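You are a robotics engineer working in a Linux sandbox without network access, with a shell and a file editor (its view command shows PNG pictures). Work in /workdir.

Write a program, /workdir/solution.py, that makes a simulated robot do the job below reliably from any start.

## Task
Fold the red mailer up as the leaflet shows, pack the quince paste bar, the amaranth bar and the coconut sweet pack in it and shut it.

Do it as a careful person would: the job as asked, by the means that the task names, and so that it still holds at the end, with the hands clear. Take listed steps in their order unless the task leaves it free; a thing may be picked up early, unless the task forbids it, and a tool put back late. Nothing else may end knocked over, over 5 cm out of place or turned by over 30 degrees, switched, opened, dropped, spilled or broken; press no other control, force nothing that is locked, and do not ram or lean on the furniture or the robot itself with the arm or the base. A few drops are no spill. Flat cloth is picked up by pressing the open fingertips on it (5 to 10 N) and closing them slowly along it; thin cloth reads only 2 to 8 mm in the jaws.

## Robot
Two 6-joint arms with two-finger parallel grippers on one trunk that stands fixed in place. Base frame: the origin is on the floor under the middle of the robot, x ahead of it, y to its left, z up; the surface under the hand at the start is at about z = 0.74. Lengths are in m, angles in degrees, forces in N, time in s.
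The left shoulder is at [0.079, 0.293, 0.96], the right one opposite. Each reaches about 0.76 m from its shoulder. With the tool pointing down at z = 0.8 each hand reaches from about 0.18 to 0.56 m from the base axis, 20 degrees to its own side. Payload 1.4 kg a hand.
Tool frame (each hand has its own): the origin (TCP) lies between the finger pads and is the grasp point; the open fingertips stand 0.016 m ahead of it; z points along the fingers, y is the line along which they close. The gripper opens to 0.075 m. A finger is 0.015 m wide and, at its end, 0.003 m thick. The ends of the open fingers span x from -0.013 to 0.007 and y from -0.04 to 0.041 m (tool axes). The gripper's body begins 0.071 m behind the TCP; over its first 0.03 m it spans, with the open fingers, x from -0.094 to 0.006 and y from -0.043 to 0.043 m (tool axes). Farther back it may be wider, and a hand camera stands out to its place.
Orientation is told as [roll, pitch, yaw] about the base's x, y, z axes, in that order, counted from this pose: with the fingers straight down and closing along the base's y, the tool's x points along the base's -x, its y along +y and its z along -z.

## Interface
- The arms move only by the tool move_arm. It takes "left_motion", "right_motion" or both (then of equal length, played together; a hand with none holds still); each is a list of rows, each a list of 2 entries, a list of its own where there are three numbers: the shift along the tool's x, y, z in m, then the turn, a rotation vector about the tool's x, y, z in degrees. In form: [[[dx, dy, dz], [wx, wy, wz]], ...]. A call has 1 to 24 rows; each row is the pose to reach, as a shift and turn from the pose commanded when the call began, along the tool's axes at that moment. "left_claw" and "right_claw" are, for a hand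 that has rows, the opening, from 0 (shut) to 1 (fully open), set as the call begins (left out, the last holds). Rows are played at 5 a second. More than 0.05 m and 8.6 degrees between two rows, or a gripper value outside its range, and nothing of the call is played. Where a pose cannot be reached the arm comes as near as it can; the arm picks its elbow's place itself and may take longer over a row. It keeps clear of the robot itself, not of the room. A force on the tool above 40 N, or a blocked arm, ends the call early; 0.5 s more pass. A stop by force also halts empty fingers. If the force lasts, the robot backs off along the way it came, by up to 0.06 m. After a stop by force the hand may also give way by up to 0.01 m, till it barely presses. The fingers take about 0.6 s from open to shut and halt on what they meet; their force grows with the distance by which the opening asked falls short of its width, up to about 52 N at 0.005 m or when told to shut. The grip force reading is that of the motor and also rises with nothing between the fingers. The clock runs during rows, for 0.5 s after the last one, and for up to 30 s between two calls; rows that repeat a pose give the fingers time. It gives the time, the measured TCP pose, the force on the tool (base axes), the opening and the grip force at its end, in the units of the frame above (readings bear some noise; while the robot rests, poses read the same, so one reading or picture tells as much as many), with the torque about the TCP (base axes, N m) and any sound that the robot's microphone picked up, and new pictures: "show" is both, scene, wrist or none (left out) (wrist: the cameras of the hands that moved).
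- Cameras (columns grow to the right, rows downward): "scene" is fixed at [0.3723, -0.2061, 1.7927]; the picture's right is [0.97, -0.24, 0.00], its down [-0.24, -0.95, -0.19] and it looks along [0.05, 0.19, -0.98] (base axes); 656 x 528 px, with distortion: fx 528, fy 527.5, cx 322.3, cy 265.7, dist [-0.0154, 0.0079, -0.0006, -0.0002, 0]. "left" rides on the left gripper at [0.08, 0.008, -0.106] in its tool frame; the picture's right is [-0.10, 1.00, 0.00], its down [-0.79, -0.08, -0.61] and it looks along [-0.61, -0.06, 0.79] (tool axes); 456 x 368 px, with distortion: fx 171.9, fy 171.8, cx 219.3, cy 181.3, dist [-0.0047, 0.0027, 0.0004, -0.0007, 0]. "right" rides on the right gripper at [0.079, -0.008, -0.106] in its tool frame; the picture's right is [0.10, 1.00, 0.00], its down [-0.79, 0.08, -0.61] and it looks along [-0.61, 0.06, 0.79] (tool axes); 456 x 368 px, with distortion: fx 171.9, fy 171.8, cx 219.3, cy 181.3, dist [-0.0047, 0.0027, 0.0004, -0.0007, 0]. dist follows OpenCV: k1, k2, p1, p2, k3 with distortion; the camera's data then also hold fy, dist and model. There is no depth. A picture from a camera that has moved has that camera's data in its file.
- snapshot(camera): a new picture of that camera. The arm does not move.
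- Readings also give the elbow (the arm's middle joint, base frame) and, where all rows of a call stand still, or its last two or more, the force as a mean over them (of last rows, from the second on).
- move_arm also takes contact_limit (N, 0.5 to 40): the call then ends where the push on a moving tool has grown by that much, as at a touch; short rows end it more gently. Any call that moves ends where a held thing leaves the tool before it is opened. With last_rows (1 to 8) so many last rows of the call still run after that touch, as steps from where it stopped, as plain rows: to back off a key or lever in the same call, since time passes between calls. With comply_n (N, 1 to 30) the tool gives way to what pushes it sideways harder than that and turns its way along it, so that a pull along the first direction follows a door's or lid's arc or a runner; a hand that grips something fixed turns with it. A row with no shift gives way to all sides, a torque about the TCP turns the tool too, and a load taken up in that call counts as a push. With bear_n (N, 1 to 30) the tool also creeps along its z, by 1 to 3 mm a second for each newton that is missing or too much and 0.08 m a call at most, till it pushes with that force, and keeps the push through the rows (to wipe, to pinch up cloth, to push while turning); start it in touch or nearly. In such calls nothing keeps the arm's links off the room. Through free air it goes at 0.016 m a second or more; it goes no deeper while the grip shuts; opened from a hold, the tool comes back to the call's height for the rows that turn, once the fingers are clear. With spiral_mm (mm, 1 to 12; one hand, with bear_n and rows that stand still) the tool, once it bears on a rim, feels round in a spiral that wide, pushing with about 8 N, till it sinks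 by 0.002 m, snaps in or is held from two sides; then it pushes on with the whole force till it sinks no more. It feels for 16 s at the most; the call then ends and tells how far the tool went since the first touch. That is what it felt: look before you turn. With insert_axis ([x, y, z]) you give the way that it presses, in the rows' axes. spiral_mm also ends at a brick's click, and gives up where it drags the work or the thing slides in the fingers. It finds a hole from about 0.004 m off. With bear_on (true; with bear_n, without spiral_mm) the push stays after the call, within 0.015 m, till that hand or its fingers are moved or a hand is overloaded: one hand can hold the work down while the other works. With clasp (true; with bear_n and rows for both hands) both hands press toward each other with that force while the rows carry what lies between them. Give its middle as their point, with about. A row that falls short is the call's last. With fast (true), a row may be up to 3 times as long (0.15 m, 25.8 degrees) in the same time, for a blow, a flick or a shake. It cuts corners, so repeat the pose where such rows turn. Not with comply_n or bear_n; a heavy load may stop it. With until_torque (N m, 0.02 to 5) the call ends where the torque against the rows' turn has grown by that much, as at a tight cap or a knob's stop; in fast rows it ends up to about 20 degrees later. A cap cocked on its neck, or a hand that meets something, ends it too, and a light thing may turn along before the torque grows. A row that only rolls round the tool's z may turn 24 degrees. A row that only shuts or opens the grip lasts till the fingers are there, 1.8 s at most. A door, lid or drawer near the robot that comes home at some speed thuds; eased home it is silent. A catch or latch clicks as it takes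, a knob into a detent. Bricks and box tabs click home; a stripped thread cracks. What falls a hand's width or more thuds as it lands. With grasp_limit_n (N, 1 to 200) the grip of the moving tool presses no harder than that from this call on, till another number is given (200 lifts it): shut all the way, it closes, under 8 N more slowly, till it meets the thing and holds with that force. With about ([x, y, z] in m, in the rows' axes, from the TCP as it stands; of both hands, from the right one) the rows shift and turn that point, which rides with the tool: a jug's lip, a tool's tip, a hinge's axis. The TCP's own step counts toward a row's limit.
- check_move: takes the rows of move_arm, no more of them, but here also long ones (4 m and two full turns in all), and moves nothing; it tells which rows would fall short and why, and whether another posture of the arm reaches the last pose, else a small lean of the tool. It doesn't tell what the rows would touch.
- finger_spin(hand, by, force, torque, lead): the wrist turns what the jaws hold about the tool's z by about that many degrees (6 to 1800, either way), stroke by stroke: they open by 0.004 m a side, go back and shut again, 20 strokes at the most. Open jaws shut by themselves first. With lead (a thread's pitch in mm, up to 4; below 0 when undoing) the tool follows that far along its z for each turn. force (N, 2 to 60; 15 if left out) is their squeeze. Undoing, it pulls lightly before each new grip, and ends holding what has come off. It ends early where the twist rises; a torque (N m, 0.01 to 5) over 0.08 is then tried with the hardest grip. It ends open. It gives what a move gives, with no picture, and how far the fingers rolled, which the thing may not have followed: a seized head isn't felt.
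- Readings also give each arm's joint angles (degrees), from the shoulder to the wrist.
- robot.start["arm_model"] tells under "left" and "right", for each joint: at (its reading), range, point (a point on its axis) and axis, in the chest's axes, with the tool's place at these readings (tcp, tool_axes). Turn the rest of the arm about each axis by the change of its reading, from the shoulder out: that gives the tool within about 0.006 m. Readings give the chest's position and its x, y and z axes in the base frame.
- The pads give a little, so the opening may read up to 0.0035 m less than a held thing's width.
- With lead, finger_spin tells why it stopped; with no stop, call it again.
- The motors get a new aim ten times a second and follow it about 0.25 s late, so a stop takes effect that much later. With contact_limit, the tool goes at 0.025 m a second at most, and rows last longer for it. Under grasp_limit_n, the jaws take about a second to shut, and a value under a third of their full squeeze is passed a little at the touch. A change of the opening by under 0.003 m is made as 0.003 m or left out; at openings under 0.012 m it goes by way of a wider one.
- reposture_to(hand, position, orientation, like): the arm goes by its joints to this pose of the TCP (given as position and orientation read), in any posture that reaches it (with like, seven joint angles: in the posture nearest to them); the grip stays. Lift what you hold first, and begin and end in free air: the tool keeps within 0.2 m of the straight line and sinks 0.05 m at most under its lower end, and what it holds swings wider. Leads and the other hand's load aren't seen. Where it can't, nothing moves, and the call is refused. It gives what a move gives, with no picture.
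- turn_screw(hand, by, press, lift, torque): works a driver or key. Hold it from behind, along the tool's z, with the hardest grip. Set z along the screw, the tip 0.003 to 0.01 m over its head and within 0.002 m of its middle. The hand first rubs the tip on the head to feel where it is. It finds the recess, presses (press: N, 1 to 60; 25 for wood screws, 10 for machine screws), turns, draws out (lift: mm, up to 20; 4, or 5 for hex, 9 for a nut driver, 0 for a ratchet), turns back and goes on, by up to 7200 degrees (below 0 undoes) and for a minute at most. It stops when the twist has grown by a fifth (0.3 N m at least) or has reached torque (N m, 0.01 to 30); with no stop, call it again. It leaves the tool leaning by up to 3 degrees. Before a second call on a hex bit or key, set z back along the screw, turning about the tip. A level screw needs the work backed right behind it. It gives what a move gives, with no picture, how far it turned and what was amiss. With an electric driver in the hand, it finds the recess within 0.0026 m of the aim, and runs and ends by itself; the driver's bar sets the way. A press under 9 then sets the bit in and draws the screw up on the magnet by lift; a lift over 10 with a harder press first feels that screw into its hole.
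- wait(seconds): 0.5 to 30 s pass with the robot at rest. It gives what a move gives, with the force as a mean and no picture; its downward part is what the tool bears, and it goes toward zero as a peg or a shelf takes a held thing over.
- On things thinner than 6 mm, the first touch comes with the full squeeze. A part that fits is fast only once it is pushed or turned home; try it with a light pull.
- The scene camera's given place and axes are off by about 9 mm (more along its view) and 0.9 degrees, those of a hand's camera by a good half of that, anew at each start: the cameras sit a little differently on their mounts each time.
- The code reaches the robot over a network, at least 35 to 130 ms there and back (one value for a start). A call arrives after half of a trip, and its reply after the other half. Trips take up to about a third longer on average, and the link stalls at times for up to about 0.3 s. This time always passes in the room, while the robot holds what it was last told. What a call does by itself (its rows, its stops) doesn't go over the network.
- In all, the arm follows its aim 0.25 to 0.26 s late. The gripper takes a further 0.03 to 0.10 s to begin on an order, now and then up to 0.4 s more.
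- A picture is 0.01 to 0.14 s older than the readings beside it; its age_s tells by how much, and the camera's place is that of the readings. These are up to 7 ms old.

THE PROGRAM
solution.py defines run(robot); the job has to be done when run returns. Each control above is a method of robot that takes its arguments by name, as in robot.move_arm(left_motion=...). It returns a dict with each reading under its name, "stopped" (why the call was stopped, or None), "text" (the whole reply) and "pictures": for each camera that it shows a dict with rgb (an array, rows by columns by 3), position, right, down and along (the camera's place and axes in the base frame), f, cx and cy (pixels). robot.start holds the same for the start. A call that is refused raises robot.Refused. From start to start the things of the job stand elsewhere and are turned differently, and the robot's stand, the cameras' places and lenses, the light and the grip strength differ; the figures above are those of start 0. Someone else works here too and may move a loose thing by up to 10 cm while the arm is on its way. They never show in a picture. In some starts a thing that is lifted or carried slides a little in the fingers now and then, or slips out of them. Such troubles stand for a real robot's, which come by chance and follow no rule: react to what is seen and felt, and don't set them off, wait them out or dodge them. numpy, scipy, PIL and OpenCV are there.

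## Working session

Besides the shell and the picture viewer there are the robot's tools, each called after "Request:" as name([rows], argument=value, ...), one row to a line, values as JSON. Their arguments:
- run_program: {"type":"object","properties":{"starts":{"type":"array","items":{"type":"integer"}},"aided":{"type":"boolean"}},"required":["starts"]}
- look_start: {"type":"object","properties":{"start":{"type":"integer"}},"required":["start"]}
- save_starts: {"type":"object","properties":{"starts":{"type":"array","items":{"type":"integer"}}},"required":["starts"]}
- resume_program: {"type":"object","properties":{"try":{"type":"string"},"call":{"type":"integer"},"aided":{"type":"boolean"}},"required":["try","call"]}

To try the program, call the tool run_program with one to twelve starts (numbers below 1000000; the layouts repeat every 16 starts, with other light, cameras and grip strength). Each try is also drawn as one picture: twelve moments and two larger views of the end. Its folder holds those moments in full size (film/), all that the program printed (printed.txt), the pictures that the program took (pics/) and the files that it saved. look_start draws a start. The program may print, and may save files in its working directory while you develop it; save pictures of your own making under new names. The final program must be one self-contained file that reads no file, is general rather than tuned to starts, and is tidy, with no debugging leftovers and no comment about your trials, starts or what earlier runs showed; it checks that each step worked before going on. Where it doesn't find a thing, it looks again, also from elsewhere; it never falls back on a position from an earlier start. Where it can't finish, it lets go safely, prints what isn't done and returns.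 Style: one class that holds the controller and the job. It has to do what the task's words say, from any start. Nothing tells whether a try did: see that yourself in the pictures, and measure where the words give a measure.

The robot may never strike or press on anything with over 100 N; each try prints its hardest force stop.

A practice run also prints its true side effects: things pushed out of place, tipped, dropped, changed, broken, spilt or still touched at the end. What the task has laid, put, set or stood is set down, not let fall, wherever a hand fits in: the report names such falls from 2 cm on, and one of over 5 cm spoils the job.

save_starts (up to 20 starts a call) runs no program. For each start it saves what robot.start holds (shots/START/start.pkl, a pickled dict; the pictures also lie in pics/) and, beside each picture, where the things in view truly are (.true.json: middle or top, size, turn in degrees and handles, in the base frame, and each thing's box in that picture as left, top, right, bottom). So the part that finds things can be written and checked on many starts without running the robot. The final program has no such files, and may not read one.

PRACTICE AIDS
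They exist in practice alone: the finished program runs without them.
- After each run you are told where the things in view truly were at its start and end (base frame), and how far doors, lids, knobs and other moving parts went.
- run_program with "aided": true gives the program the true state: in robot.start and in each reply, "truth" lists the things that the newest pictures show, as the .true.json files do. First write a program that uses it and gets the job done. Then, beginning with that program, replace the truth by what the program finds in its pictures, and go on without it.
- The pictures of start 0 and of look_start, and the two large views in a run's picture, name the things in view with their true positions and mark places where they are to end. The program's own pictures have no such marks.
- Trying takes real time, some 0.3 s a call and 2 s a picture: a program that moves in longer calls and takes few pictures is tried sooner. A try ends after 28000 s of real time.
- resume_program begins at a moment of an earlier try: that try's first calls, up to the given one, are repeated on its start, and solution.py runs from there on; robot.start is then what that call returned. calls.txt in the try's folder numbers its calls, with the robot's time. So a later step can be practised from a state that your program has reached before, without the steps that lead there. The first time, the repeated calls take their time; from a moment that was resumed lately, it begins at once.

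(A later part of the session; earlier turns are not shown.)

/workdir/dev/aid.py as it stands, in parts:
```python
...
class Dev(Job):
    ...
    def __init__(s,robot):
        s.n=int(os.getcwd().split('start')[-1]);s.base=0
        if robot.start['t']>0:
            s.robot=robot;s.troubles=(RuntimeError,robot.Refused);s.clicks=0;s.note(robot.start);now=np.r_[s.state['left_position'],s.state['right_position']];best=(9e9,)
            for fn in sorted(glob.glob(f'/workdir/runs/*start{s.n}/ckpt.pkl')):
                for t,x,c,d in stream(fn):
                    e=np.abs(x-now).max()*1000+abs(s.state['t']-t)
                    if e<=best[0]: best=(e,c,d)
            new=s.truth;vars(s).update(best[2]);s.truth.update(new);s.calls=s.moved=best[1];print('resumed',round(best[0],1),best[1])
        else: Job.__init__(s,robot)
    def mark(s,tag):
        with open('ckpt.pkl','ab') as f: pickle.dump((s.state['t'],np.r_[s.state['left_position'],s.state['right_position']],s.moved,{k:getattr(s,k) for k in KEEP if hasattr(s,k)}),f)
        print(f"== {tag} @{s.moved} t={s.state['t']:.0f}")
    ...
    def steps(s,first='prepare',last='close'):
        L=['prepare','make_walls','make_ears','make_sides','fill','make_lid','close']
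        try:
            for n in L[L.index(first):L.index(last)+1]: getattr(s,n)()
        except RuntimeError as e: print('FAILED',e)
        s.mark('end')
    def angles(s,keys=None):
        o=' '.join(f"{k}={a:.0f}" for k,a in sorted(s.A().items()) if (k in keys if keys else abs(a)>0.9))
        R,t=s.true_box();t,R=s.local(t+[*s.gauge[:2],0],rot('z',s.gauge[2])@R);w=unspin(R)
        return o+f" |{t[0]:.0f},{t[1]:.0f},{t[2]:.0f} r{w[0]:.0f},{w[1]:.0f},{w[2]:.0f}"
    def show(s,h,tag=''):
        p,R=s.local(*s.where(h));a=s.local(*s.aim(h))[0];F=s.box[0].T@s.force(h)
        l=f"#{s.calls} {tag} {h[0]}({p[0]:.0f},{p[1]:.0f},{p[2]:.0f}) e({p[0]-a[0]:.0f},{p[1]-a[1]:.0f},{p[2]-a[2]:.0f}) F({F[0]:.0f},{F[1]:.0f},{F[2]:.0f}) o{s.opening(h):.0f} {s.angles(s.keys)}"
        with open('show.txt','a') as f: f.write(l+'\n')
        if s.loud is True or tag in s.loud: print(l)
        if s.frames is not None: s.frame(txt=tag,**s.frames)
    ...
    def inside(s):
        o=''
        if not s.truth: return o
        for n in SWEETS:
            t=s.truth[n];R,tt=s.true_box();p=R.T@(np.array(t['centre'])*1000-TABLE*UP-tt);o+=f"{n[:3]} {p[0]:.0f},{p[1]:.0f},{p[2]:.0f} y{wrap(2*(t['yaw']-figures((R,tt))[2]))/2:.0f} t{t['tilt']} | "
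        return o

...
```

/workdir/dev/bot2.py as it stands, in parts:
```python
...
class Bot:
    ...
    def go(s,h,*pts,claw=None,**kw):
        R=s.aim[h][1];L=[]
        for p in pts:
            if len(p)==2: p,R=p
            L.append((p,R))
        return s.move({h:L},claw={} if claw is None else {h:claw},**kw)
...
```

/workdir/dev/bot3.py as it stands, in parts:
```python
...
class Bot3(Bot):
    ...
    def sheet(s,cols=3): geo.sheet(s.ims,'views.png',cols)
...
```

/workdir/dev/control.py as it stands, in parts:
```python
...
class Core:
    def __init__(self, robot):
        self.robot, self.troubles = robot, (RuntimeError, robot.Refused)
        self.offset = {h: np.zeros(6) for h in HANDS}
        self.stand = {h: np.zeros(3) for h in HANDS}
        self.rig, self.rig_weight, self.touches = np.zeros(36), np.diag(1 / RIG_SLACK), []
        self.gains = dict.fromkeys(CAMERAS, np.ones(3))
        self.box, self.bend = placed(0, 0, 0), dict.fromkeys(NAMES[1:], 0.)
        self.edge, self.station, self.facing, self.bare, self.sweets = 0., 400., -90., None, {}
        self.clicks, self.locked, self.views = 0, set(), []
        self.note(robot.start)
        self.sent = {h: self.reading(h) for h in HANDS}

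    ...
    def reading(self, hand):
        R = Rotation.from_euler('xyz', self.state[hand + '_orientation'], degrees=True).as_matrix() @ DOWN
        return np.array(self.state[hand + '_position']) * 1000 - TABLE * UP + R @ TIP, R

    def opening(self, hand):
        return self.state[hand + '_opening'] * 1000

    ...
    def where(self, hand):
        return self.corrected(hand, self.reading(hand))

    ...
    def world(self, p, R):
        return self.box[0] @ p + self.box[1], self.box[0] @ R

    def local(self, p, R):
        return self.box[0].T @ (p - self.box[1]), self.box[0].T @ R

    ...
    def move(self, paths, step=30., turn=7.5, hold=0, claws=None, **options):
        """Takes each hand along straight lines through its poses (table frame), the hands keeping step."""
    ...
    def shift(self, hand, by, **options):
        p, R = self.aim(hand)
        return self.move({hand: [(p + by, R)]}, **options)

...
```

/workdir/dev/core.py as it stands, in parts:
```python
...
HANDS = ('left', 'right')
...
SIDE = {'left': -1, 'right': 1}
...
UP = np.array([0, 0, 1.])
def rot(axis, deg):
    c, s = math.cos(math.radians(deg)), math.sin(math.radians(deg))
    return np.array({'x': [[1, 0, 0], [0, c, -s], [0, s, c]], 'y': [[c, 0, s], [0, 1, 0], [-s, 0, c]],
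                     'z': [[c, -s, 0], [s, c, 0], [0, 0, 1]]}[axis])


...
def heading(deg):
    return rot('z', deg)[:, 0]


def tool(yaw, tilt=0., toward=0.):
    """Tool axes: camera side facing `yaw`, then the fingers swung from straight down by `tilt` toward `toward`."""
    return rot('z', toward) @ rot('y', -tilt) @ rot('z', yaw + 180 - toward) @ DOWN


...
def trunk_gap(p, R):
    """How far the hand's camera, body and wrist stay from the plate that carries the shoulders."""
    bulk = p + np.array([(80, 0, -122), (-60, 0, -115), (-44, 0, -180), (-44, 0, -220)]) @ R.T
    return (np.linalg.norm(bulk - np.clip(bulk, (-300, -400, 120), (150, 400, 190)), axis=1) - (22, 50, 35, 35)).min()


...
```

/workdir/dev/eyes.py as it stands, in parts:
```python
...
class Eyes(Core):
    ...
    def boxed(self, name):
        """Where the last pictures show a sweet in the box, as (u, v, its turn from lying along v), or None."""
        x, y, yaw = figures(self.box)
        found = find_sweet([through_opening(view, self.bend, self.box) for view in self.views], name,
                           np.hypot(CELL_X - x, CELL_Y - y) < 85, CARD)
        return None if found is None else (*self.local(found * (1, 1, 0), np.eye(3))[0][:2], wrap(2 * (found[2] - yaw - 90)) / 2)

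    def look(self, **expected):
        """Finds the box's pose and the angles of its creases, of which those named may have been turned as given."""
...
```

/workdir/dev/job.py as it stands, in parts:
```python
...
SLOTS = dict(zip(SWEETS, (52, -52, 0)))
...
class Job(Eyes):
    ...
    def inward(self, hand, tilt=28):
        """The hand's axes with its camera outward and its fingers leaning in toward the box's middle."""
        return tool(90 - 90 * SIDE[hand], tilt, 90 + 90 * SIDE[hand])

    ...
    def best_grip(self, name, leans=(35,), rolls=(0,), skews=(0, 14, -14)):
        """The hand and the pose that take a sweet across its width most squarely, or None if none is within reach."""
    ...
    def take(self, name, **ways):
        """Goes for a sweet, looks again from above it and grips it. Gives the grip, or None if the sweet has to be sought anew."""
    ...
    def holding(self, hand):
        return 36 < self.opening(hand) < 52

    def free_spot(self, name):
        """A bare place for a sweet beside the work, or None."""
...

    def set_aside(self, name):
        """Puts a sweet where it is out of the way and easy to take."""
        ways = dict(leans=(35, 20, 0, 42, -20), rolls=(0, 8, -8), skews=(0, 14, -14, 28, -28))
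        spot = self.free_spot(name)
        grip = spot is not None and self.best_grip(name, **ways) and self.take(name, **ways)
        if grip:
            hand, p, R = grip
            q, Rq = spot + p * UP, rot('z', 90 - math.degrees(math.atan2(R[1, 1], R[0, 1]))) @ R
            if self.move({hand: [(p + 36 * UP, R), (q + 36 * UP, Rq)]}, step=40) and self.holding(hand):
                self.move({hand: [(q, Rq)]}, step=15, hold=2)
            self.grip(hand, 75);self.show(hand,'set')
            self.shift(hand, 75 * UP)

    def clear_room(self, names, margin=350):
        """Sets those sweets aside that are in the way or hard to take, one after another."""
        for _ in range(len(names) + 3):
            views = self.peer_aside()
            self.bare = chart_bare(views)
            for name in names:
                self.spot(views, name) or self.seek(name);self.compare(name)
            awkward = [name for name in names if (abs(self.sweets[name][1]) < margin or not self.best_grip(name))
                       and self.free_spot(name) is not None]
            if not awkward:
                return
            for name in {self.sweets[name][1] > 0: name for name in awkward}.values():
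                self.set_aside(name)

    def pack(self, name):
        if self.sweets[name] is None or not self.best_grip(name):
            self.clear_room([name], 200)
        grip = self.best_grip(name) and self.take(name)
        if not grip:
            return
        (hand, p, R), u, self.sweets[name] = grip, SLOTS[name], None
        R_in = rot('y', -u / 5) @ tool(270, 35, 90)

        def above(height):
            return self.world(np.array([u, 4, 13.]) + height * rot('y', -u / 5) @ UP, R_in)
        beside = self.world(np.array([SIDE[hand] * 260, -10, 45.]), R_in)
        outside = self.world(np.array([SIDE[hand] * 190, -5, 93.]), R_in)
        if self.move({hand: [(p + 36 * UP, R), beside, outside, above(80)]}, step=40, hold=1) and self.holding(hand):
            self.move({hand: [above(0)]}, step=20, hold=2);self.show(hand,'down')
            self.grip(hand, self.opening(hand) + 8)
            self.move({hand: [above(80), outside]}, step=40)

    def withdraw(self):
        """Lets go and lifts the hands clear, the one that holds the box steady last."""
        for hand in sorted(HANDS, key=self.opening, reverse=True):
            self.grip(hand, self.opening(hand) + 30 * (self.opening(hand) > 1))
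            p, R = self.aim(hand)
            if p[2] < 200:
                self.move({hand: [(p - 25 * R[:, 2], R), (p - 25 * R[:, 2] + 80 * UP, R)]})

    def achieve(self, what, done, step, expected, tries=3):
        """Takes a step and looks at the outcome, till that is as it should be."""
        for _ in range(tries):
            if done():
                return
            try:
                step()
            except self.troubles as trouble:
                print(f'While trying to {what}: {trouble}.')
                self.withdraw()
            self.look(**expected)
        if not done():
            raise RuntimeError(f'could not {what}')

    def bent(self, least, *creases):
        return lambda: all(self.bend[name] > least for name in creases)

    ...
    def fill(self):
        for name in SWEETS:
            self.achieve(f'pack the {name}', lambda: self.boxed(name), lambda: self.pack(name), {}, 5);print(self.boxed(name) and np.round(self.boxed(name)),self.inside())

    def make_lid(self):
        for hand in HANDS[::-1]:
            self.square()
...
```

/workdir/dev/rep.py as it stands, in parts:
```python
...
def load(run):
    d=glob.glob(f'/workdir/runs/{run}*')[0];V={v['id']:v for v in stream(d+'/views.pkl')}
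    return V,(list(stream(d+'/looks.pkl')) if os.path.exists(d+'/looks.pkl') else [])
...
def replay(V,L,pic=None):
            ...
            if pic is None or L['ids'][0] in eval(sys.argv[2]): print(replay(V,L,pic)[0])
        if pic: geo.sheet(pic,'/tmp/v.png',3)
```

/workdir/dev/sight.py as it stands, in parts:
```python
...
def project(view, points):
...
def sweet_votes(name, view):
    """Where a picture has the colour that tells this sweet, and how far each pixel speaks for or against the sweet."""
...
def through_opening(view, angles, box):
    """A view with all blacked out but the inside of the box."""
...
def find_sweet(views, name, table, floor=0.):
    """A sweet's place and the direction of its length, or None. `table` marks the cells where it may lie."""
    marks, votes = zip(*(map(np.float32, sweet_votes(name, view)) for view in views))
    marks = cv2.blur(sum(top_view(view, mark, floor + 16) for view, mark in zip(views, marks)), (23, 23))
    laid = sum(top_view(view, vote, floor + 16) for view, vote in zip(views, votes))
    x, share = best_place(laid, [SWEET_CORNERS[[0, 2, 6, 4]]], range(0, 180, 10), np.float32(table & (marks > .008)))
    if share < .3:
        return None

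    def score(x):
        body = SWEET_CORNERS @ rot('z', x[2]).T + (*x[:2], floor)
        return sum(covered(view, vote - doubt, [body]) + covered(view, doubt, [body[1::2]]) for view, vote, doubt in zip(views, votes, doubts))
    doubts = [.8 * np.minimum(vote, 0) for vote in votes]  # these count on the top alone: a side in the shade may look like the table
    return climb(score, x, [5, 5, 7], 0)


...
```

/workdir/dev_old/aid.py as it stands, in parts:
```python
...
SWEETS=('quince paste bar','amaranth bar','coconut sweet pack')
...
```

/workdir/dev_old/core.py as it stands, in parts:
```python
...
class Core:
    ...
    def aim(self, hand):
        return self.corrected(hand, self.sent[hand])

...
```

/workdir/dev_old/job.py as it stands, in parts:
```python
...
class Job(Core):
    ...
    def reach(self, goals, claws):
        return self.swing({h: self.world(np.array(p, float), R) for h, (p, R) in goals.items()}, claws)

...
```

```bash
cd /workdir/dev && python - <<'E'
s=open('sight.py').read()
s=s.replace("""    doubts = [.8 * np.minimum(vote, 0) for vote in votes]  # these count on the top alone: a side in the shade may look like the table
""","""    # A white side in the shade looks like the table, so such votes count mainly on the top.
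    doubts = [np.minimum(vote, 0) * .7 * (name == 'coconut sweet pack') for vote in votes]
""")
open('sight.py','w').write(s)
E
cd ../runs; for r in 071_start10 074_start8 074_start4 074_start6 069_start0 074_start5 071_start7; do echo $r; cat $r/log.txt $r/printed.txt 2>/dev/null| grep -iE 'left the tool|slid|slip|thud|held' | cut -c1-160 | head -5; done; grep -E 'gripped|#25[0-9]' 074_start8/show.txt | cut -c1-100;  grep -E '^  (24[5-9]|25[0-9]) ' 074_start8/moves.txt | cut -c1-120;  grep -E '^  (25[5-9]|26[0-2]) ' 071_start10/moves.txt | cut -c1-120; grep -n '' 074_start8/log.txt | sed -n 28,45p | cut -c1-150
```

```text
071_start10
   ># 279 stopped in row 17 (left hand): the held thing left the tool; the commanded pose is now the measured one
074_start8
   ># 253 stopped in row 6 (left hand): the held thing left the tool; the commanded pose is now the measured one
   ># 253 stopped in row 6 (left hand): the held thing left the tool; the commanded pose is now the measured one
074_start4
   ># 171 stopped in row 2 (right hand): the held thing left the tool; the commanded pose is now the measured one
   ># 171 stopped in row 2 (right hand): the held thing left the tool; the commanded pose is now the measured one
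074_start6
   ># 336 stopped in row 3 (right hand): the held thing left the tool; the commanded pose is now the measured one
   ># 336 stopped in row 3 (right hand): the held thing left the tool; the commanded pose is now the measured one
069_start0
074_start5
071_start7
#25 gripped l(372,180,8) e(-1,-0,1) F(-1,0,0) o44  |-0,-0,-0 r0,0,-0
#38 gripped l(203,145,8) e(-0,-0,1) F(0,0,0) o44  |0,-0,-0 r0,0,-0
#252 gripped l(-444,126,9) e(1,2,2) F(0,-1,-0) o44 B=89 F=89 L=-7 T=45 lbe=90 lfe=90 li=97 lo=90 lt=
#267 gripped l(-443,98,7) e(-0,-1,-0) F(0,-0,0) o44 B=89 F=89 L=-7 T=44 lbe=90 lfe=90 li=97 lo=90 lt
#280 gripped l(-380,8,7) e(1,-0,-0) F(0,0,0) o44 B=89 F=89 L=-7 T=44 lbe=90 lfe=90 li=97 lo=90 lt=82
#293 gripped r(391,-40,10) e(-3,2,3) F(-0,0,0) o44 B=89 F=89 L=-7 T=44 lbe=90 lfe=90 li=97 lo=90 lt=
  248 take:359 l e[-1  0  3] dq[-0.3 -0.4 -0.   0.2 -0.8 -0.4] F[ 0 -2  0]
  250 take:363 l e[-1  2  4] dq[-0.1 -0.3 -0.6  0.7 -0.5 -0. ] F[-1  0  3]
  251 take:364 l e[0 3 4] dq[-0.1 -0.2 -0.7  0.7 -0.6 -0. ] F[0 1 0]
  252 take:365 l e[1 2 2] dq[ 0.1 -0.  -0.6  0.7 -0.2 -0.1] F[ 0 -1  0]
  254 pack:426 l e[0 0 0] dq[ 0.1 -0.2  0.4 -0.4  0.  -0.2] F[-2 -2  0] r e[ 0 -1  0] dq[ 0.3 -0.1 -0.1  0.2  0.3 -0.1] 
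  254 pack:426 l e[0 0 0] dq[ 0.1 -0.2  0.4 -0.4  0.  -0.2] F[-2 -2  0]
  255 peer:19 l e[ 0  1 -1] dq[ 0.5  0.1 -0.  -0.5  0.6  0.6] F[0 0 1] r e[ 0 -1  0] dq[ 0.3 -0.1 -0.1  0.1  0.3 -0.1] F
  259 peer:19 l e[ 0 -1 -1] dq[ 0.1  0.1 -0.   0.2  0.  -0.4] F[ 0 -2 -1] r e[-1 -3  0] dq[ 0.  -0.6  0.7 -0.1 -0.1 -0.2
  255 take:354 l e[1 1 1] dq[ 0.1 -0.2 -0.2  0.3 -0.4 -0.4] F[0 0 0]
  257 peer:19 l e[-2 -1  0] dq[-0.7  0.5 -0.4  1.1 -0.1 -1.4] F[0 0 0] r e[0 1 0] dq[ 0.2  0.1 -0.  -0.2  0.2 -0.2] F[1 
  261 take:354 l e[4 1 1] dq[ 0.6 -0.3  0.1  0.4  0.1  0.6] F[ 1 -2  1]
28:   ># 215 heard: click, click
29:look ro=90 rt=79 ri=100 [384.  -5. -90.] err [0. 0. 0.] 0.92 0s
30:== lock the left side @218 t=352
31:   ># 241 heard: click, click
32:look lo=90 lt=82 li=97(100) [387.  -4. -90.] err [0. 0. 0.] 0.90 0s
33:== pack the quince paste bar @244 t=389
34:   ># 253 stopped in row 6 (left hand): the held thing left the tool; the commanded pose is now the measured one
35:look  [390.  -1. -93.] err [0. 0. 0.] 0.89 0s
36:qui [504. 436.   0.] err [-7. -3.  2.]
37:look  [390.  -1. -93.] err [0. 0. 0.] 0.89 0s
38:[51.  2. -3.] qui 49,3,13 y-0 t0 | ama -379,11,10 y3 t0 | coc 392,-38,9 y-56 t0 | 
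39:== pack the amaranth bar @272 t=431
40:look  [390.  -1. -93.] err [0. 0. 0.] 0.88 0s
41:[-54.   2.  -0.] qui 49,3,13 y-0 t0 | ama -53,4,12 y-0 t0 | coc 392,-38,9 y-56 t0 | 
42:== pack the coconut sweet pack @285 t=452
43:look  [390.  -1. -93.] err [ 1. -0.  0.] 0.86 0s
44:[-4.  2. -0.] qui 49,3,13 y-0 t0 | ama -57,5,12 y-2 t0 | coc -5,4,12 y1 t0 | 
45:== fold the right wing @298 t=475
```

```bash
cd /workdir/dev && python - <<'E'
s=open('job.py').read()
s=s.replace('''    def withdraw(self):''','''    def nudge(self, name):
        """Slides a sweet that lies amiss in the box to its place, under two fingertips."""
        u, v, turn = self.boxed(name)
        hand = HANDS[int(u > 0)]

        def at(u, v, turn, z):
            return np.array([u, v, z]), rot('z', turn) @ self.inward(hand, 10)
        outside = at(SIDE[hand] * 170, 0, 0, 110)
        self.reach({hand: outside}, {hand: 50})
        self.go(hand, at(u, v, turn, 95), at(u, v, turn, 46))
        self.move({hand: [self.aim(hand)]}, hold=14, bear_n=3);self.show(hand,'on')
        self.sent[hand] = self.reading(hand)
        self.go(hand, at(SLOTS[name], 4, 0, self.local(*self.where(hand))[0][2] - 1), step=8, turn=5, hold=2, bear_n=3);self.show(hand,'slid')
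        self.sent[hand] = self.reading(hand)
        self.go(hand, at(SLOTS[name], 4, 0, 95), outside)

    def seated(self, name):
        """Whether a sweet in the box leaves room for the others and for the flaps of the lid, as far as can be seen."""
        found = self.boxed(name)
        return not found or (np.abs(np.subtract(found, (SLOTS[name], 4, 0))) < (8, 9, 8)).all()

    def withdraw(self):''')
s=s.replace('''lambda: self.pack(name), {}, 5);print(self.boxed(name) and np.round(self.boxed(name)),self.inside())
''','''lambda: self.pack(name), {}, 5);print(self.boxed(name) and np.round(self.boxed(name)),self.inside())
            with contextlib.suppress(RuntimeError):
                self.achieve(f'straighten the {name}', lambda: self.seated(name), lambda: self.nudge(name), {})
''')
s=s.replace("return self.world(np.array([u, 4, 13.]) + height * rot('y', -u / 5) @ UP, R_in)","return self.world(np.array([u, 4, 13.]) + height * rot('y', -u / 5) @ UP, R_in)")
open('job.py','w').write(s)
E
cat > ../solution.py <<'E'
import sys
sys.path.insert(0,'/workdir/dev')
from aid import *
import job
def run(robot):
    b=Dev(robot);b.loud=('on','slid');b.keys=('L',);b.look()
    for name,bad in zip(SWEETS,((64,-5,0),(-20,2,30),None)):
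        if bad:
            box=b.box;b.box=(box[0]@rot('z',bad[2]),box[1]+box[0]@[bad[0]-SLOTS[name]*math.cos(math.radians(bad[2])),bad[1]-4-SLOTS[name]*math.sin(math.radians(bad[2])),0])
            b.pack(name);b.box=box;b.look()
        b.achieve('pack',lambda:b.boxed(name),lambda:b.pack(name),{},3);print(np.round(b.boxed(name)),b.inside())
        for k in range(3):
            if b.seated(name): break
            b.nudge(name);b.look();print(np.round(b.boxed(name)),b.inside())
    b.mark('filled')
    b.steps('make_lid')
    print(b.angles(('L','T','lw','rw','li','ri')),b.inside())
E
```

```text
(no output)
```

Request:
resume_program(try="074_start8", call=244, aided=true)

```text
start 8: the program crashed; ended at 450 s after 39 calls; force stops 0; side effects: amaranth bar was let fall 4 cm into its place; picture: runs/080_start8/film.png
truly, at the start (base frame, m): red mailer middle [0.425, -0.064, 0.741], turned 65.0 degrees; quince paste bar middle [0.378, 0.181, 0.75], turned -160.0 degrees; red mailer inside top [0.421, -0.063, 0.743], turned 65.0 degrees; amaranth bar middle [0.422, 0.346, 0.749], turned 33.0 degrees; coconut sweet pack middle [0.334, -0.391, 0.749], turned -149.0 degrees; red mailer left back ear middle [0.295, -0.137, 0.741], turned to 0.0 degrees (shut 90.0, open 0.0); red mailer left outer wall middle [0.37, -0.18, 0.741], turned to -0.0 degrees (shut 90.0, open 0.0); red mailer left wall top middle [0.356, -0.209, 0.741], turned to 0.0 degrees (shut 90.0, open 0.0); red mailer left inner wall middle [0.343, -0.238, 0.741], turned to 0.0 degrees (shut 90.0, open 0.0); red mailer left lid wing middle [0.22, -0.087, 0.741], turned to 0.0 degrees (shut 90.0, open 0.0); red mailer right lid wing middle [0.312, 0.109, 0.741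], turned to 0.0 degrees (shut 90.0, open 0.0); red mailer lid middle [0.267, 0.01, 0.741], turned to -0.0 degrees (shut 90.0, open 0.0); red mailer tuck flap middle [0.192, 0.045, 0.741], turned to -0.0 degrees (shut 90.0, open 0.0); red mailer back wall middle [0.345, -0.027, 0.741], turned to -0.0 degrees (shut 90.0, open 0.0); red mailer left front ear middle [0.451, -0.211, 0.741], turned to -0.0 degrees (shut 90.0, open 0.0); red mailer right back ear middle [0.398, 0.082, 0.741], turned to 0.0 degrees (shut 90.0, open 0.0)
truly, at the end (base frame, m): red mailer middle [0.389, -0.001, 0.741], turned -92.0 degrees; quince paste bar middle [0.391, -0.051, 0.753], turned -92.0 degrees; red mailer inside top [0.393, -0.002, 0.743], turned -92.0 degrees; amaranth bar middle [0.316, 0.244, 0.749], turned 111.0 degrees; coconut sweet pack middle [0.334, -0.391, 0.749], turned -149.0 degrees; red mailer left outer wall middle [0.393, 0.097, 0.771], turned to 89.6 degrees (shut 90.0, open 0.0); red mailer left wall top middle [0.393, 0.094, 0.8], turned to 82.4 degrees (shut 90.0, open 0.0); red mailer left inner wall middle [0.393, 0.09, 0.772], turned to 96.8 degrees (shut 90.0, open 0.0); red mailer left lid wing middle [0.461, 0.104, 0.858], turned to 0.4 degrees (shut 90.0, open 0.0); red mailer front wall middle [0.33, 0.001, 0.77], turned to 89.3 degrees (shut 90.0, open 0.0); red mailer right lid wing middle [0.453, -0.112, 0.858], turned to 0.2 degrees (shut 90.0, open 0.0); red mailer right wall top middle [0.386, -0.097, 0.8], turned to 79.3 degrees (shut 90.0, open 0.0); red mailer right outer wall middle [0.386, -0.1, 0.771], turned to 89.6 degrees (shut 90.0, open 0.0); red mailer right inner wall middle [0.386, -0.093, 0.772], turned to 99.8 degrees (shut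 90.0, open 0.0); red mailer back wall middle [0.449, -0.004, 0.771], turned to 89.1 degrees (shut 90.0, open 0.0); red mailer lid middle [0.457, -0.004, 0.856], turned to -7.0 degrees (shut 90.0, open 0.0)
truly, parts that move: red mailer left back ear turns from 90 (shut) to 0 (open) degrees: 0 at the start, -78.8 to 134 on the way, 89.5 at the end; red mailer left outer wall turns from 90 (shut) to 0 (open) degrees: -0 at the start, -0 to 90.4 on the way, 89.6 at the end; red mailer left wall top turns from 90 (shut) to 0 (open) degrees: 0 at the start, 0 to 99.7 on the way, 82.4 at the end; red mailer left inner wall turns from 90 (shut) to 0 (open) degrees: 0 at the start, 0 to 110.8 on the way, 96.8 at the end; red mailer left lid wing turns from 90 (shut) to 0 (open) degrees: 0 at the start, 0 to 0.4 on the way, 0.4 at the end; red mailer right lid wing turns from 90 (shut) to 0 (open) degrees: 0 at the start, 0 to 0.3 on the way, 0.2 at the end; red mailer lid turns from 90 (shut) to 0 (open) degrees: -0 at the start, -30.9 to 44.6 on the way, -7 at the end; red mailer tuck flap turns from 90 (shut) to 0 (open) degrees: -0 at the start, -0 to 44.7 on the way, 43.8 at the end
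resumed 0.2 244
look  [387.  -4. -90.] err [-0.  0.  0.] 0.90 0s
   ># 254 stopped in row 6 (left hand): the held thing left the tool; the commanded pose is now the measured one
look  [389.  -1. -92.] err [ 0. -0.  0.] 0.90 0s
== pack @256 t=409
qui [509. 436. 167.] err [-2. -3. -8.]
look  [389.  -1. -92.] err [1. 0. 0.] 0.89 0s
[51.  1.  1.] qui 49,3,13 y0 t0 | ama -379,16,9 y2 t0 | coc 391,-41,9 y-57 t0 | 
   ># 282 left hand out of reach, approached as far as the arm can: row 6 (row 6: the arm would meet the robot's body; short by 0.021 m and 
   ># 283 left hand out of reach, approached as far as the arm can: row 1 (row 1: the arm would meet the robot's body; short by 0.014 m and 
Traceback (most recent call last):
  File "solution.py", line 10, in run
    b.pack(name);b.box=box;b.look()
                           ~~~~~~^^
  File "/workdir/dev/eyes.py", line 111, in look
    self.views += peer()
                  ~~~~^^
  File "/workdir/dev/eyes.py", line 25, in rest
    return self.peer((235, -365, 245), MIDDLE + 50 * UP, cameras=cameras)
           ~~~~~~~~~^^^^^^^^^^^^^^^^^^^^^^^^^^^^^^^^^^^^^^^^^^^^^^^^^^^^^
  File "/workdir/dev/eyes.py", line 20, in peer
    self.swing(poses, dict.fromkeys(HANDS, 75), hold=2)
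    ~~~~~~~~~~^^^^^^^^^^^^^^^^^^^^^^^^^^^^^^^^^^^^^^^^^
  File "/workdir/dev/control.py", line 154, in swing
    self.insist(goals)
    ~~~~~~~~~~~^^^^^^^
  File "/workdir/dev/control.py", line 132, in insist
    raise RuntimeError(f'the {hand} hand was stopped on its way')
RuntimeError: the left hand was stopped on its way
```

```bash
cd /workdir/dev && python - <<'E'
s=open('job.py').read()
a=s.index("    def set_aside(self, name):");b=s.index("    def clear_room")
s=s[:a]+'''    def deliver(self, grip, way, landing):
        """Carries a gripped sweet along a way and sets it down. If the way is barred, it goes back to where it lay."""
        hand, p, R = grip
        try:
            arrived = self.move({hand: [(p + 36 * UP, R), *way]}, step=40, hold=1)
        except self.troubles:
            arrived = False
        if self.holding(hand):
            if not arrived:
                way, landing = [(p + max(36, self.aim(hand)[0][2]) * UP, R)], (p, R)
                self.move({hand: way})
            self.move({hand: [landing]}, step=20, hold=2);self.show(hand,'down')
            self.grip(hand, self.opening(hand) + 8)
            self.move({hand: way[:-3:-1]}, step=40)

    def set_aside(self, name):
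        """Puts a sweet where it is out of the way and easy to take."""
        ways = dict(leans=(35, 20, 0, 42, -20), rolls=(0, 8, -8), skews=(0, 14, -14, 28, -28))
        spot = self.free_spot(name)
        grip = spot is not None and self.best_grip(name, **ways) and self.take(name, **ways)
        if grip:
            hand, p, R = grip
            p, R = spot + p * UP, rot('z', 90 - math.degrees(math.atan2(R[1, 1], R[0, 1]))) @ R
            self.deliver(grip, [(p + 36 * UP, R)], (p, R))
            self.shift(hand, 40 * UP)

'''+s[b:]
a=s.index("        (hand, p, R), u, self.sweets[name] = grip");b=s.index("    def withdraw")
s=s[:a]+'''        s, (u, v, _), self.sweets[name] = SIDE[grip[0]], self.slot(name), None
        roll = rot('y', -u / 5)
        way = [self.world(np.array(p), roll @ tool(270, 35, 90)) for p in (
            (s * 260, -10, 45), (s * 190, -5, 93), (u, v, 13) + 80 * roll @ UP, (u, v, 13))]
        self.deliver(grip, way[:-1], way[-1])

    def slot(self, name):
        """A sweet's place in the box, as (u, v, turn). The last one goes midway between the others."""
        others = [self.packed[other][0] for other in SWEETS[:2] if other in self.packed]
        return np.array([SLOTS[name] or (np.mean(others) if len(others) == 2 else 0), 4., 0])

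    def stowed(self, name):
        """Whether a sweet is in the box, and notes where it lies."""
        found = self.boxed(name)
        if found:
            self.packed[name] = found
        return bool(found)

    def seated(self, name):
        """Whether a sweet in the box leaves room for the others and for the flaps of the lid, as far as can be seen."""
        return not self.stowed(name) or (np.abs(self.packed[name] - self.slot(name)) < (8, 9, 8)).all()

    def nudge(self, name):
        """Slides a sweet that lies amiss in the box to its place, under two fingertips."""
        now, goal = self.packed[name], self.slot(name)
        hand = HANDS[int(now[0] > 0)]

        def at(u, v, turn, z):
            return np.array([u, v, z]), rot('z', turn) @ self.inward(hand, 10)
        outside = at(SIDE[hand] * 170, 0, 0, 110)
        self.reach({hand: outside}, {hand: 50})
        self.go(hand, at(*now, 95), at(*now, 46))
        self.move({hand: [self.aim(hand)]}, hold=14, bear_n=3);self.show(hand,'on')
        self.sent[hand] = self.reading(hand)
        self.go(hand, at(*goal, self.local(*self.where(hand))[0][2] - 1), step=8, turn=5, hold=2, bear_n=3);self.show(hand,'slid')
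        self.sent[hand] = self.reading(hand)
        self.go(hand, at(*goal, 95), outside)

'''+s[b:]
s=s.replace("""            p, R = self.aim(hand)
            if p[2] < 200:
""","""            if trunk_gap(*self.aim(hand)) < 30:
                self.shift(hand, 50 * heading(0))
            p, R = self.aim(hand)
            if p[2] < 200:
""")
s=s.replace("lambda: self.boxed(name), lambda: self.pack(name)","lambda: self.stowed(name), lambda: self.pack(name)")
s=s.replace("""                self.withdraw()
            self.look(**expected)
""","""                self.withdraw()
            try:
                self.look(**expected)
            except self.troubles:
                self.withdraw()
                self.look(**expected)
""")
open('job.py','w').write(s)
s=open('control.py').read()
s=s.replace("self.clicks, self.locked, self.views = 0, set(), []","self.clicks, self.locked, self.views, self.packed = 0, set(), [], {}")
open('control.py','w').write(s)
s=open('aid.py').read()
s=s.replace("s.robot=robot;s.troubles","s.packed={};s.robot=robot;s.troubles")
open('aid.py','w').write(s)
E
cat > ../solution.py <<'E'
import sys
sys.path.insert(0,'/workdir/dev')
from aid import *
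import job
def run(robot):
    b=Dev(robot);b.loud=('on','slid');b.keys=('L',);b.look()
    for name,bad in zip(SWEETS,((70,-9,0),(-15,2,35),None)):
        b.achieve('pack',lambda:b.stowed(name),lambda:b.pack(name),{},3);print(np.round(b.boxed(name)),b.inside())
        if bad:
            b.slot=lambda n:np.array(bad);b.nudge(name);del b.slot;b.look();print('bad',np.round(b.boxed(name)),b.inside())
        for k in range(3):
            if b.seated(name): break
            b.nudge(name);b.look();print(np.round(b.boxed(name)),b.inside())
    b.mark('filled')
    b.steps('make_lid')
    print(b.angles(('L','T','lw','rw','li','ri')),b.inside())
E
```

```text
(no output)
```

Request:
resume_program(try="074_start8", call=244, aided=true)

```text
start 8: the program crashed; ended at 494 s after 66 calls; force stops 0; side effects: none; picture: runs/081_start8/film.png
truly, at the start (base frame, m): red mailer middle [0.425, -0.064, 0.741], turned 65.0 degrees; quince paste bar middle [0.378, 0.181, 0.75], turned -160.0 degrees; red mailer inside top [0.421, -0.063, 0.743], turned 65.0 degrees; amaranth bar middle [0.422, 0.346, 0.749], turned 33.0 degrees; coconut sweet pack middle [0.334, -0.391, 0.749], turned -149.0 degrees; red mailer left back ear middle [0.295, -0.137, 0.741], turned to 0.0 degrees (shut 90.0, open 0.0); red mailer left outer wall middle [0.37, -0.18, 0.741], turned to -0.0 degrees (shut 90.0, open 0.0); red mailer left wall top middle [0.356, -0.209, 0.741], turned to 0.0 degrees (shut 90.0, open 0.0); red mailer left inner wall middle [0.343, -0.238, 0.741], turned to 0.0 degrees (shut 90.0, open 0.0); red mailer left lid wing middle [0.22, -0.087, 0.741], turned to 0.0 degrees (shut 90.0, open 0.0); red mailer right lid wing middle [0.312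, 0.109, 0.741], turned to 0.0 degrees (shut 90.0, open 0.0); red mailer lid middle [0.267, 0.01, 0.741], turned to -0.0 degrees (shut 90.0, open 0.0); red mailer tuck flap middle [0.192, 0.045, 0.741], turned to -0.0 degrees (shut 90.0, open 0.0); red mailer back wall middle [0.345, -0.027, 0.741], turned to -0.0 degrees (shut 90.0, open 0.0); red mailer left front ear middle [0.451, -0.211, 0.741], turned to -0.0 degrees (shut 90.0, open 0.0); red mailer right back ear middle [0.398, 0.082, 0.741], turned to 0.0 degrees (shut 90.0, open 0.0)
truly, at the end (base frame, m): red mailer middle [0.48, 0.069, 0.741], turned -96.0 degrees; quince paste bar middle [0.474, 0.02, 0.753], turned -96.0 degrees; red mailer inside top [0.484, 0.069, 0.743], turned -96.0 degrees; amaranth bar middle [0.486, 0.117, 0.752], turned 84.0 degrees; coconut sweet pack middle [0.334, -0.391, 0.749], turned -149.0 degrees; red mailer left wall top middle [0.49, 0.164, 0.8], turned to 82.4 degrees (shut 90.0, open 0.0); red mailer front wall middle [0.421, 0.076, 0.77], turned to 89.4 degrees (shut 90.0, open 0.0); red mailer left outer wall middle [0.49, 0.167, 0.771], turned to 89.6 degrees (shut 90.0, open 0.0); red mailer left inner wall middle [0.489, 0.16, 0.772], turned to 96.8 degrees (shut 90.0, open 0.0); red mailer left lid wing middle [0.559, 0.17, 0.857], turned to 0.3 degrees (shut 90.0, open 0.0); red mailer tuck flap middle [0.541, 0.063, 0.933], turned to 46.5 degrees (shut 90.0, open 0.0); red mailer right wall top middle [0.47, -0.025, 0.8], turned to 79.4 degrees (shut 90.0, open 0.0); red mailer right lid wing middle [0.536, -0.046, 0.858], turned to 0.2 degrees (shut 90.0, open 0.0); red mailer lid middle [0.548, 0.062, 0.856], turned to -7.9 degrees (shut 90.0, open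 0.0); red mailer right outer wall middle [0.469, -0.029, 0.771], turned to 89.6 degrees (shut 90.0, open 0.0); red mailer right inner wall middle [0.47, -0.022, 0.772], turned to 99.8 degrees (shut 90.0, open 0.0)
truly, parts that move: red mailer left back ear turns from 90 (shut) to 0 (open) degrees: 0 at the start, 0 to 89.5 on the way, 89.5 at the end; red mailer left outer wall turns from 90 (shut) to 0 (open) degrees: -0 at the start, -0 to 89.6 on the way, 89.6 at the end; red mailer left wall top turns from 90 (shut) to 0 (open) degrees: 0 at the start, 0 to 82.4 on the way, 82.4 at the end; red mailer left inner wall turns from 90 (shut) to 0 (open) degrees: 0 at the start, 0 to 96.8 on the way, 96.8 at the end; red mailer left lid wing turns from 90 (shut) to 0 (open) degrees: 0 at the start, 0 to 0.4 on the way, 0.3 at the end; red mailer right lid wing turns from 90 (shut) to 0 (open) degrees: 0 at the start, 0 to 0.2 on the way, 0.2 at the end; red mailer lid turns from 90 (shut) to 0 (open) degrees: -0 at the start, -15.1 to -0 on the way, -7.9 at the end; red mailer tuck flap turns from 90 (shut) to 0 (open) degrees: -0 at the start, -0 to 83.6 on the way, 46.5 at the end
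e(-6,-0,-16) F(2,-1,2) o50 L=-10 |-2,2,4 r-3,0,-0
#265 slid r(61,-5,25) e(-9,4,-4) F(-2,1,7) o50 L=-10 |10,10,-0 r0,-0,-3
look  [397. -15. -93.] err [-0. -0.  0.] 0.88 0s
bad [49. -6.  2.] qui 48,-2,13 y-0 t0 | ama -393,2,9 y3 t0 | coc 379,-43,9 y-56 t0 | 
#273 on r(42,-4,31) e(-7,2,-15) F(2,-1,2) o50 L=-9 |-1,1,4 r-3,0,-0
#274 slid r(48,5,27) e(-4,1,-3) F(1,-2,3) o50 L=-15 |0,5,1 r-1,0,-1
look  [403. -15. -94.] err [ 0. -1.  0.] 0.88 0s
[50. -4.  2.] qui 49,-0,13 y-0 t0 | ama -392,-10,9 y4 t0 | coc 380,-43,9 y-55 t0 | 
== pack @276 t=440
look  [403. -15. -94.] err [ 1. -1. -0.] 0.87 0s
[-49.   2.  -2.] qui 49,-0,13 y-0 t0 | ama -48,2,12 y-1 t0 | coc 380,-43,9 y-55 t0 | 
#295 on l(-44,0,34) e(6,-1,-12) F(-1,-1,2) o50 L=-12 |-1,0,3 r-3,0,-0
#296 slid l(-15,3,24) e(0,1,-9) F(-3,-2,4) o50 L=-12 |24,21,0 r-0,0,-3
look  [423. -42. -97.] err [ 1. -0.  0.] 0.87 0s
bad [-50.  -2.  -0.] qui 49,-0,13 y-1 t0 | ama -49,1,12 y-1 t0 | coc 357,-44,9 y-52 t0 | 
[136. -36.  15.] qui 49,-0,13 y-1 t0 | ama -49,1,12 y-1 t0 | coc 357,-44,9 y-52 t0 | 
#304 on r(130,-35,30) e(-6,1,-16) F(1,-0,2) o50 L=-8 |-0,-1,-0 r0,-0,-0
#305 slid r(4,3,32) e(4,-1,2) F(4,-3,4) o50 L=-8 |-117,41,-0 r0,-0,1
look  [480.  69. -96.] err [-0. -0.  0.] 0.88 1s
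AttributeError: 'NoneType' object has no attribute 'rint'

The above exception was the direct cause of the following exception:

Traceback (most recent call last):
  File "solution.py", line 13, in run
    b.nudge(name);b.look();print(np.round(b.boxed(name)),b.inside())
                                 ~~~~~~~~^^^^^^^^^^^^^^^
TypeError: loop of ufunc does not support argument 0 of type NoneType which has no callable rint method
```

```bash
cd /workdir/dev && cat > boxstat.py <<'E'
from rep import *
ims=[]
for run in sys.argv[1].split(','):
    V,LL=load(run);print(run,end=': ')
    for L in LL:
        T=V[L['ids'][-1]]
        if len(L.get('locked',()))<12 or T['A']['lid']>0: continue
        o,b,fit,T=replay(V,L);s=''
        for n in SWEETS:
            t=T['sweets'][n];p=T['box'][0].T@(np.array(t['centre'])*1000-TABLE*UP-T['box'][1]);f=b.boxed(n)
            inside=abs(p[0])<90 and abs(p[1])<60
            s+=' '+(('-' if not f else f'FALSE{n[0]}{np.round(f)}') if not inside else 'MISS'+n[0] if not f else f'{f[0]-p[0]:.0f},{f[1]-p[1]:.0f}')
            if len(sys.argv)>2 and L['ids'][0] in eval(sys.argv[2]) and n[0]==sys.argv[3]:
                for v in b.views:
                    w=through_opening(v,b.bend,b.box);m,vo=sweet_votes(n,w);c=np.int32(project(v,b.box[1]+20*UP))
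                    vo=np.uint8(127+127*vo)[...,None].repeat(3,2);vo[m]=(255,0,255)
                    for I in (np.clip(v['image'],0,255).astype(np.uint8)[...,::-1],vo): ims.append(cv2.resize(np.pad(I,((70,70),(70,70),(0,0)))[c[1]:c[1]+140,c[0]:c[0]+140],None,fx=2.2,fy=2.2))
        print(L['ids'][0],s,end=' | ')
    print()
if ims: geo.sheet(ims,'/tmp/v.png',6)
E
python boxstat.py 081,071_start10,074_start4,074_start6,074_start8 "(299,)" c
```

```text
081: 246  - - FALSEc[109.  95.  43.] | 259  2,-2 - FALSEc[ 77. -84.  20.] | 268  1,-4 - FALSEc[133. -36. -30.] | 277  1,-4 - FALSEc[ 78. -76.  23.] | 290  -0,-4 -1,-0 FALSEc[47. 20. 64.] | 299  2,-4 -1,-3 FALSEc[136. -36.  15.] | 308  -1,-2 0,-5 - | 
071_start10: 252  - - - | 258  - - - | 271  3,-2 - - | 281  1,-1 - - | 298  1,1 -1,-3 - | 311  1,-1 2,-2 0,-1 | 322  3,-2 2,-2 1,-3 | 333  1,-2 2,-4 0,-4 | 343  3,-2 2,-3 2,-2 | 
074_start4: 209  - - - | 222  25,22 - - | 228  15,18 - - | 234  4,-1 - - | 247  24,18 -0,-3 - | 253  21,19 1,-2 - | 263  20,18 -2,1 - | 273  2,-2 -2,-2 - | 283  19,11 -0,-3 - | 293  26,22 -1,-1 - | 
074_start6: 234  - - FALSEc[126.   3.  29.] | 247  2,-4 - FALSEc[74.  3. 50.] | 260  2,-1 -1,-2 FALSEc[ 49.  10. -50.] | 273  3,-4 1,-3 -1,-1 | 282  3,-2 0,-1 -0,-2 | 293  -0,-3 0,-2 0,-1 | 304  3,-2 2,0 1,-2 | 314  2,-2 2,-2 1,-2 | 
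074_start8: 245  - - FALSEc[112.  97.  20.] | 256  - - FALSEc[111.  96.  39.] | 273  -0,-4 - FALSEc[120. -59. -46.] | 286  -0,-4 -1,-2 FALSEc[ 52.   8. -40.] | 299  1,-4 5,-4 1,-1 | 310  0,-4 20,4 2,-2 | 321  1,-4 23,0 2,-2 | 331  1,-3 18,-1 -1,-1 | 
```

```bash
cd /workdir/dev && python boxstat.py 081,074_start4 "(299,222,310)" c >/dev/null; cp /tmp/v.png /tmp/v1.png; python boxstat.py 074_start4 "(222,)" q > /dev/null;cp /tmp/v.png /tmp/v2.png; python boxstat.py 074_start8 "(321,)" a > /dev/null; python -c "
import cv2,numpy as np
cv2.imwrite('/tmp/v.png',np.vstack([cv2.imread('/tmp/v1.png')[:308],cv2.imread('/tmp/v2.png'),cv2.imread('/tmp/v.png')]))"
```

```text
(no output)
```

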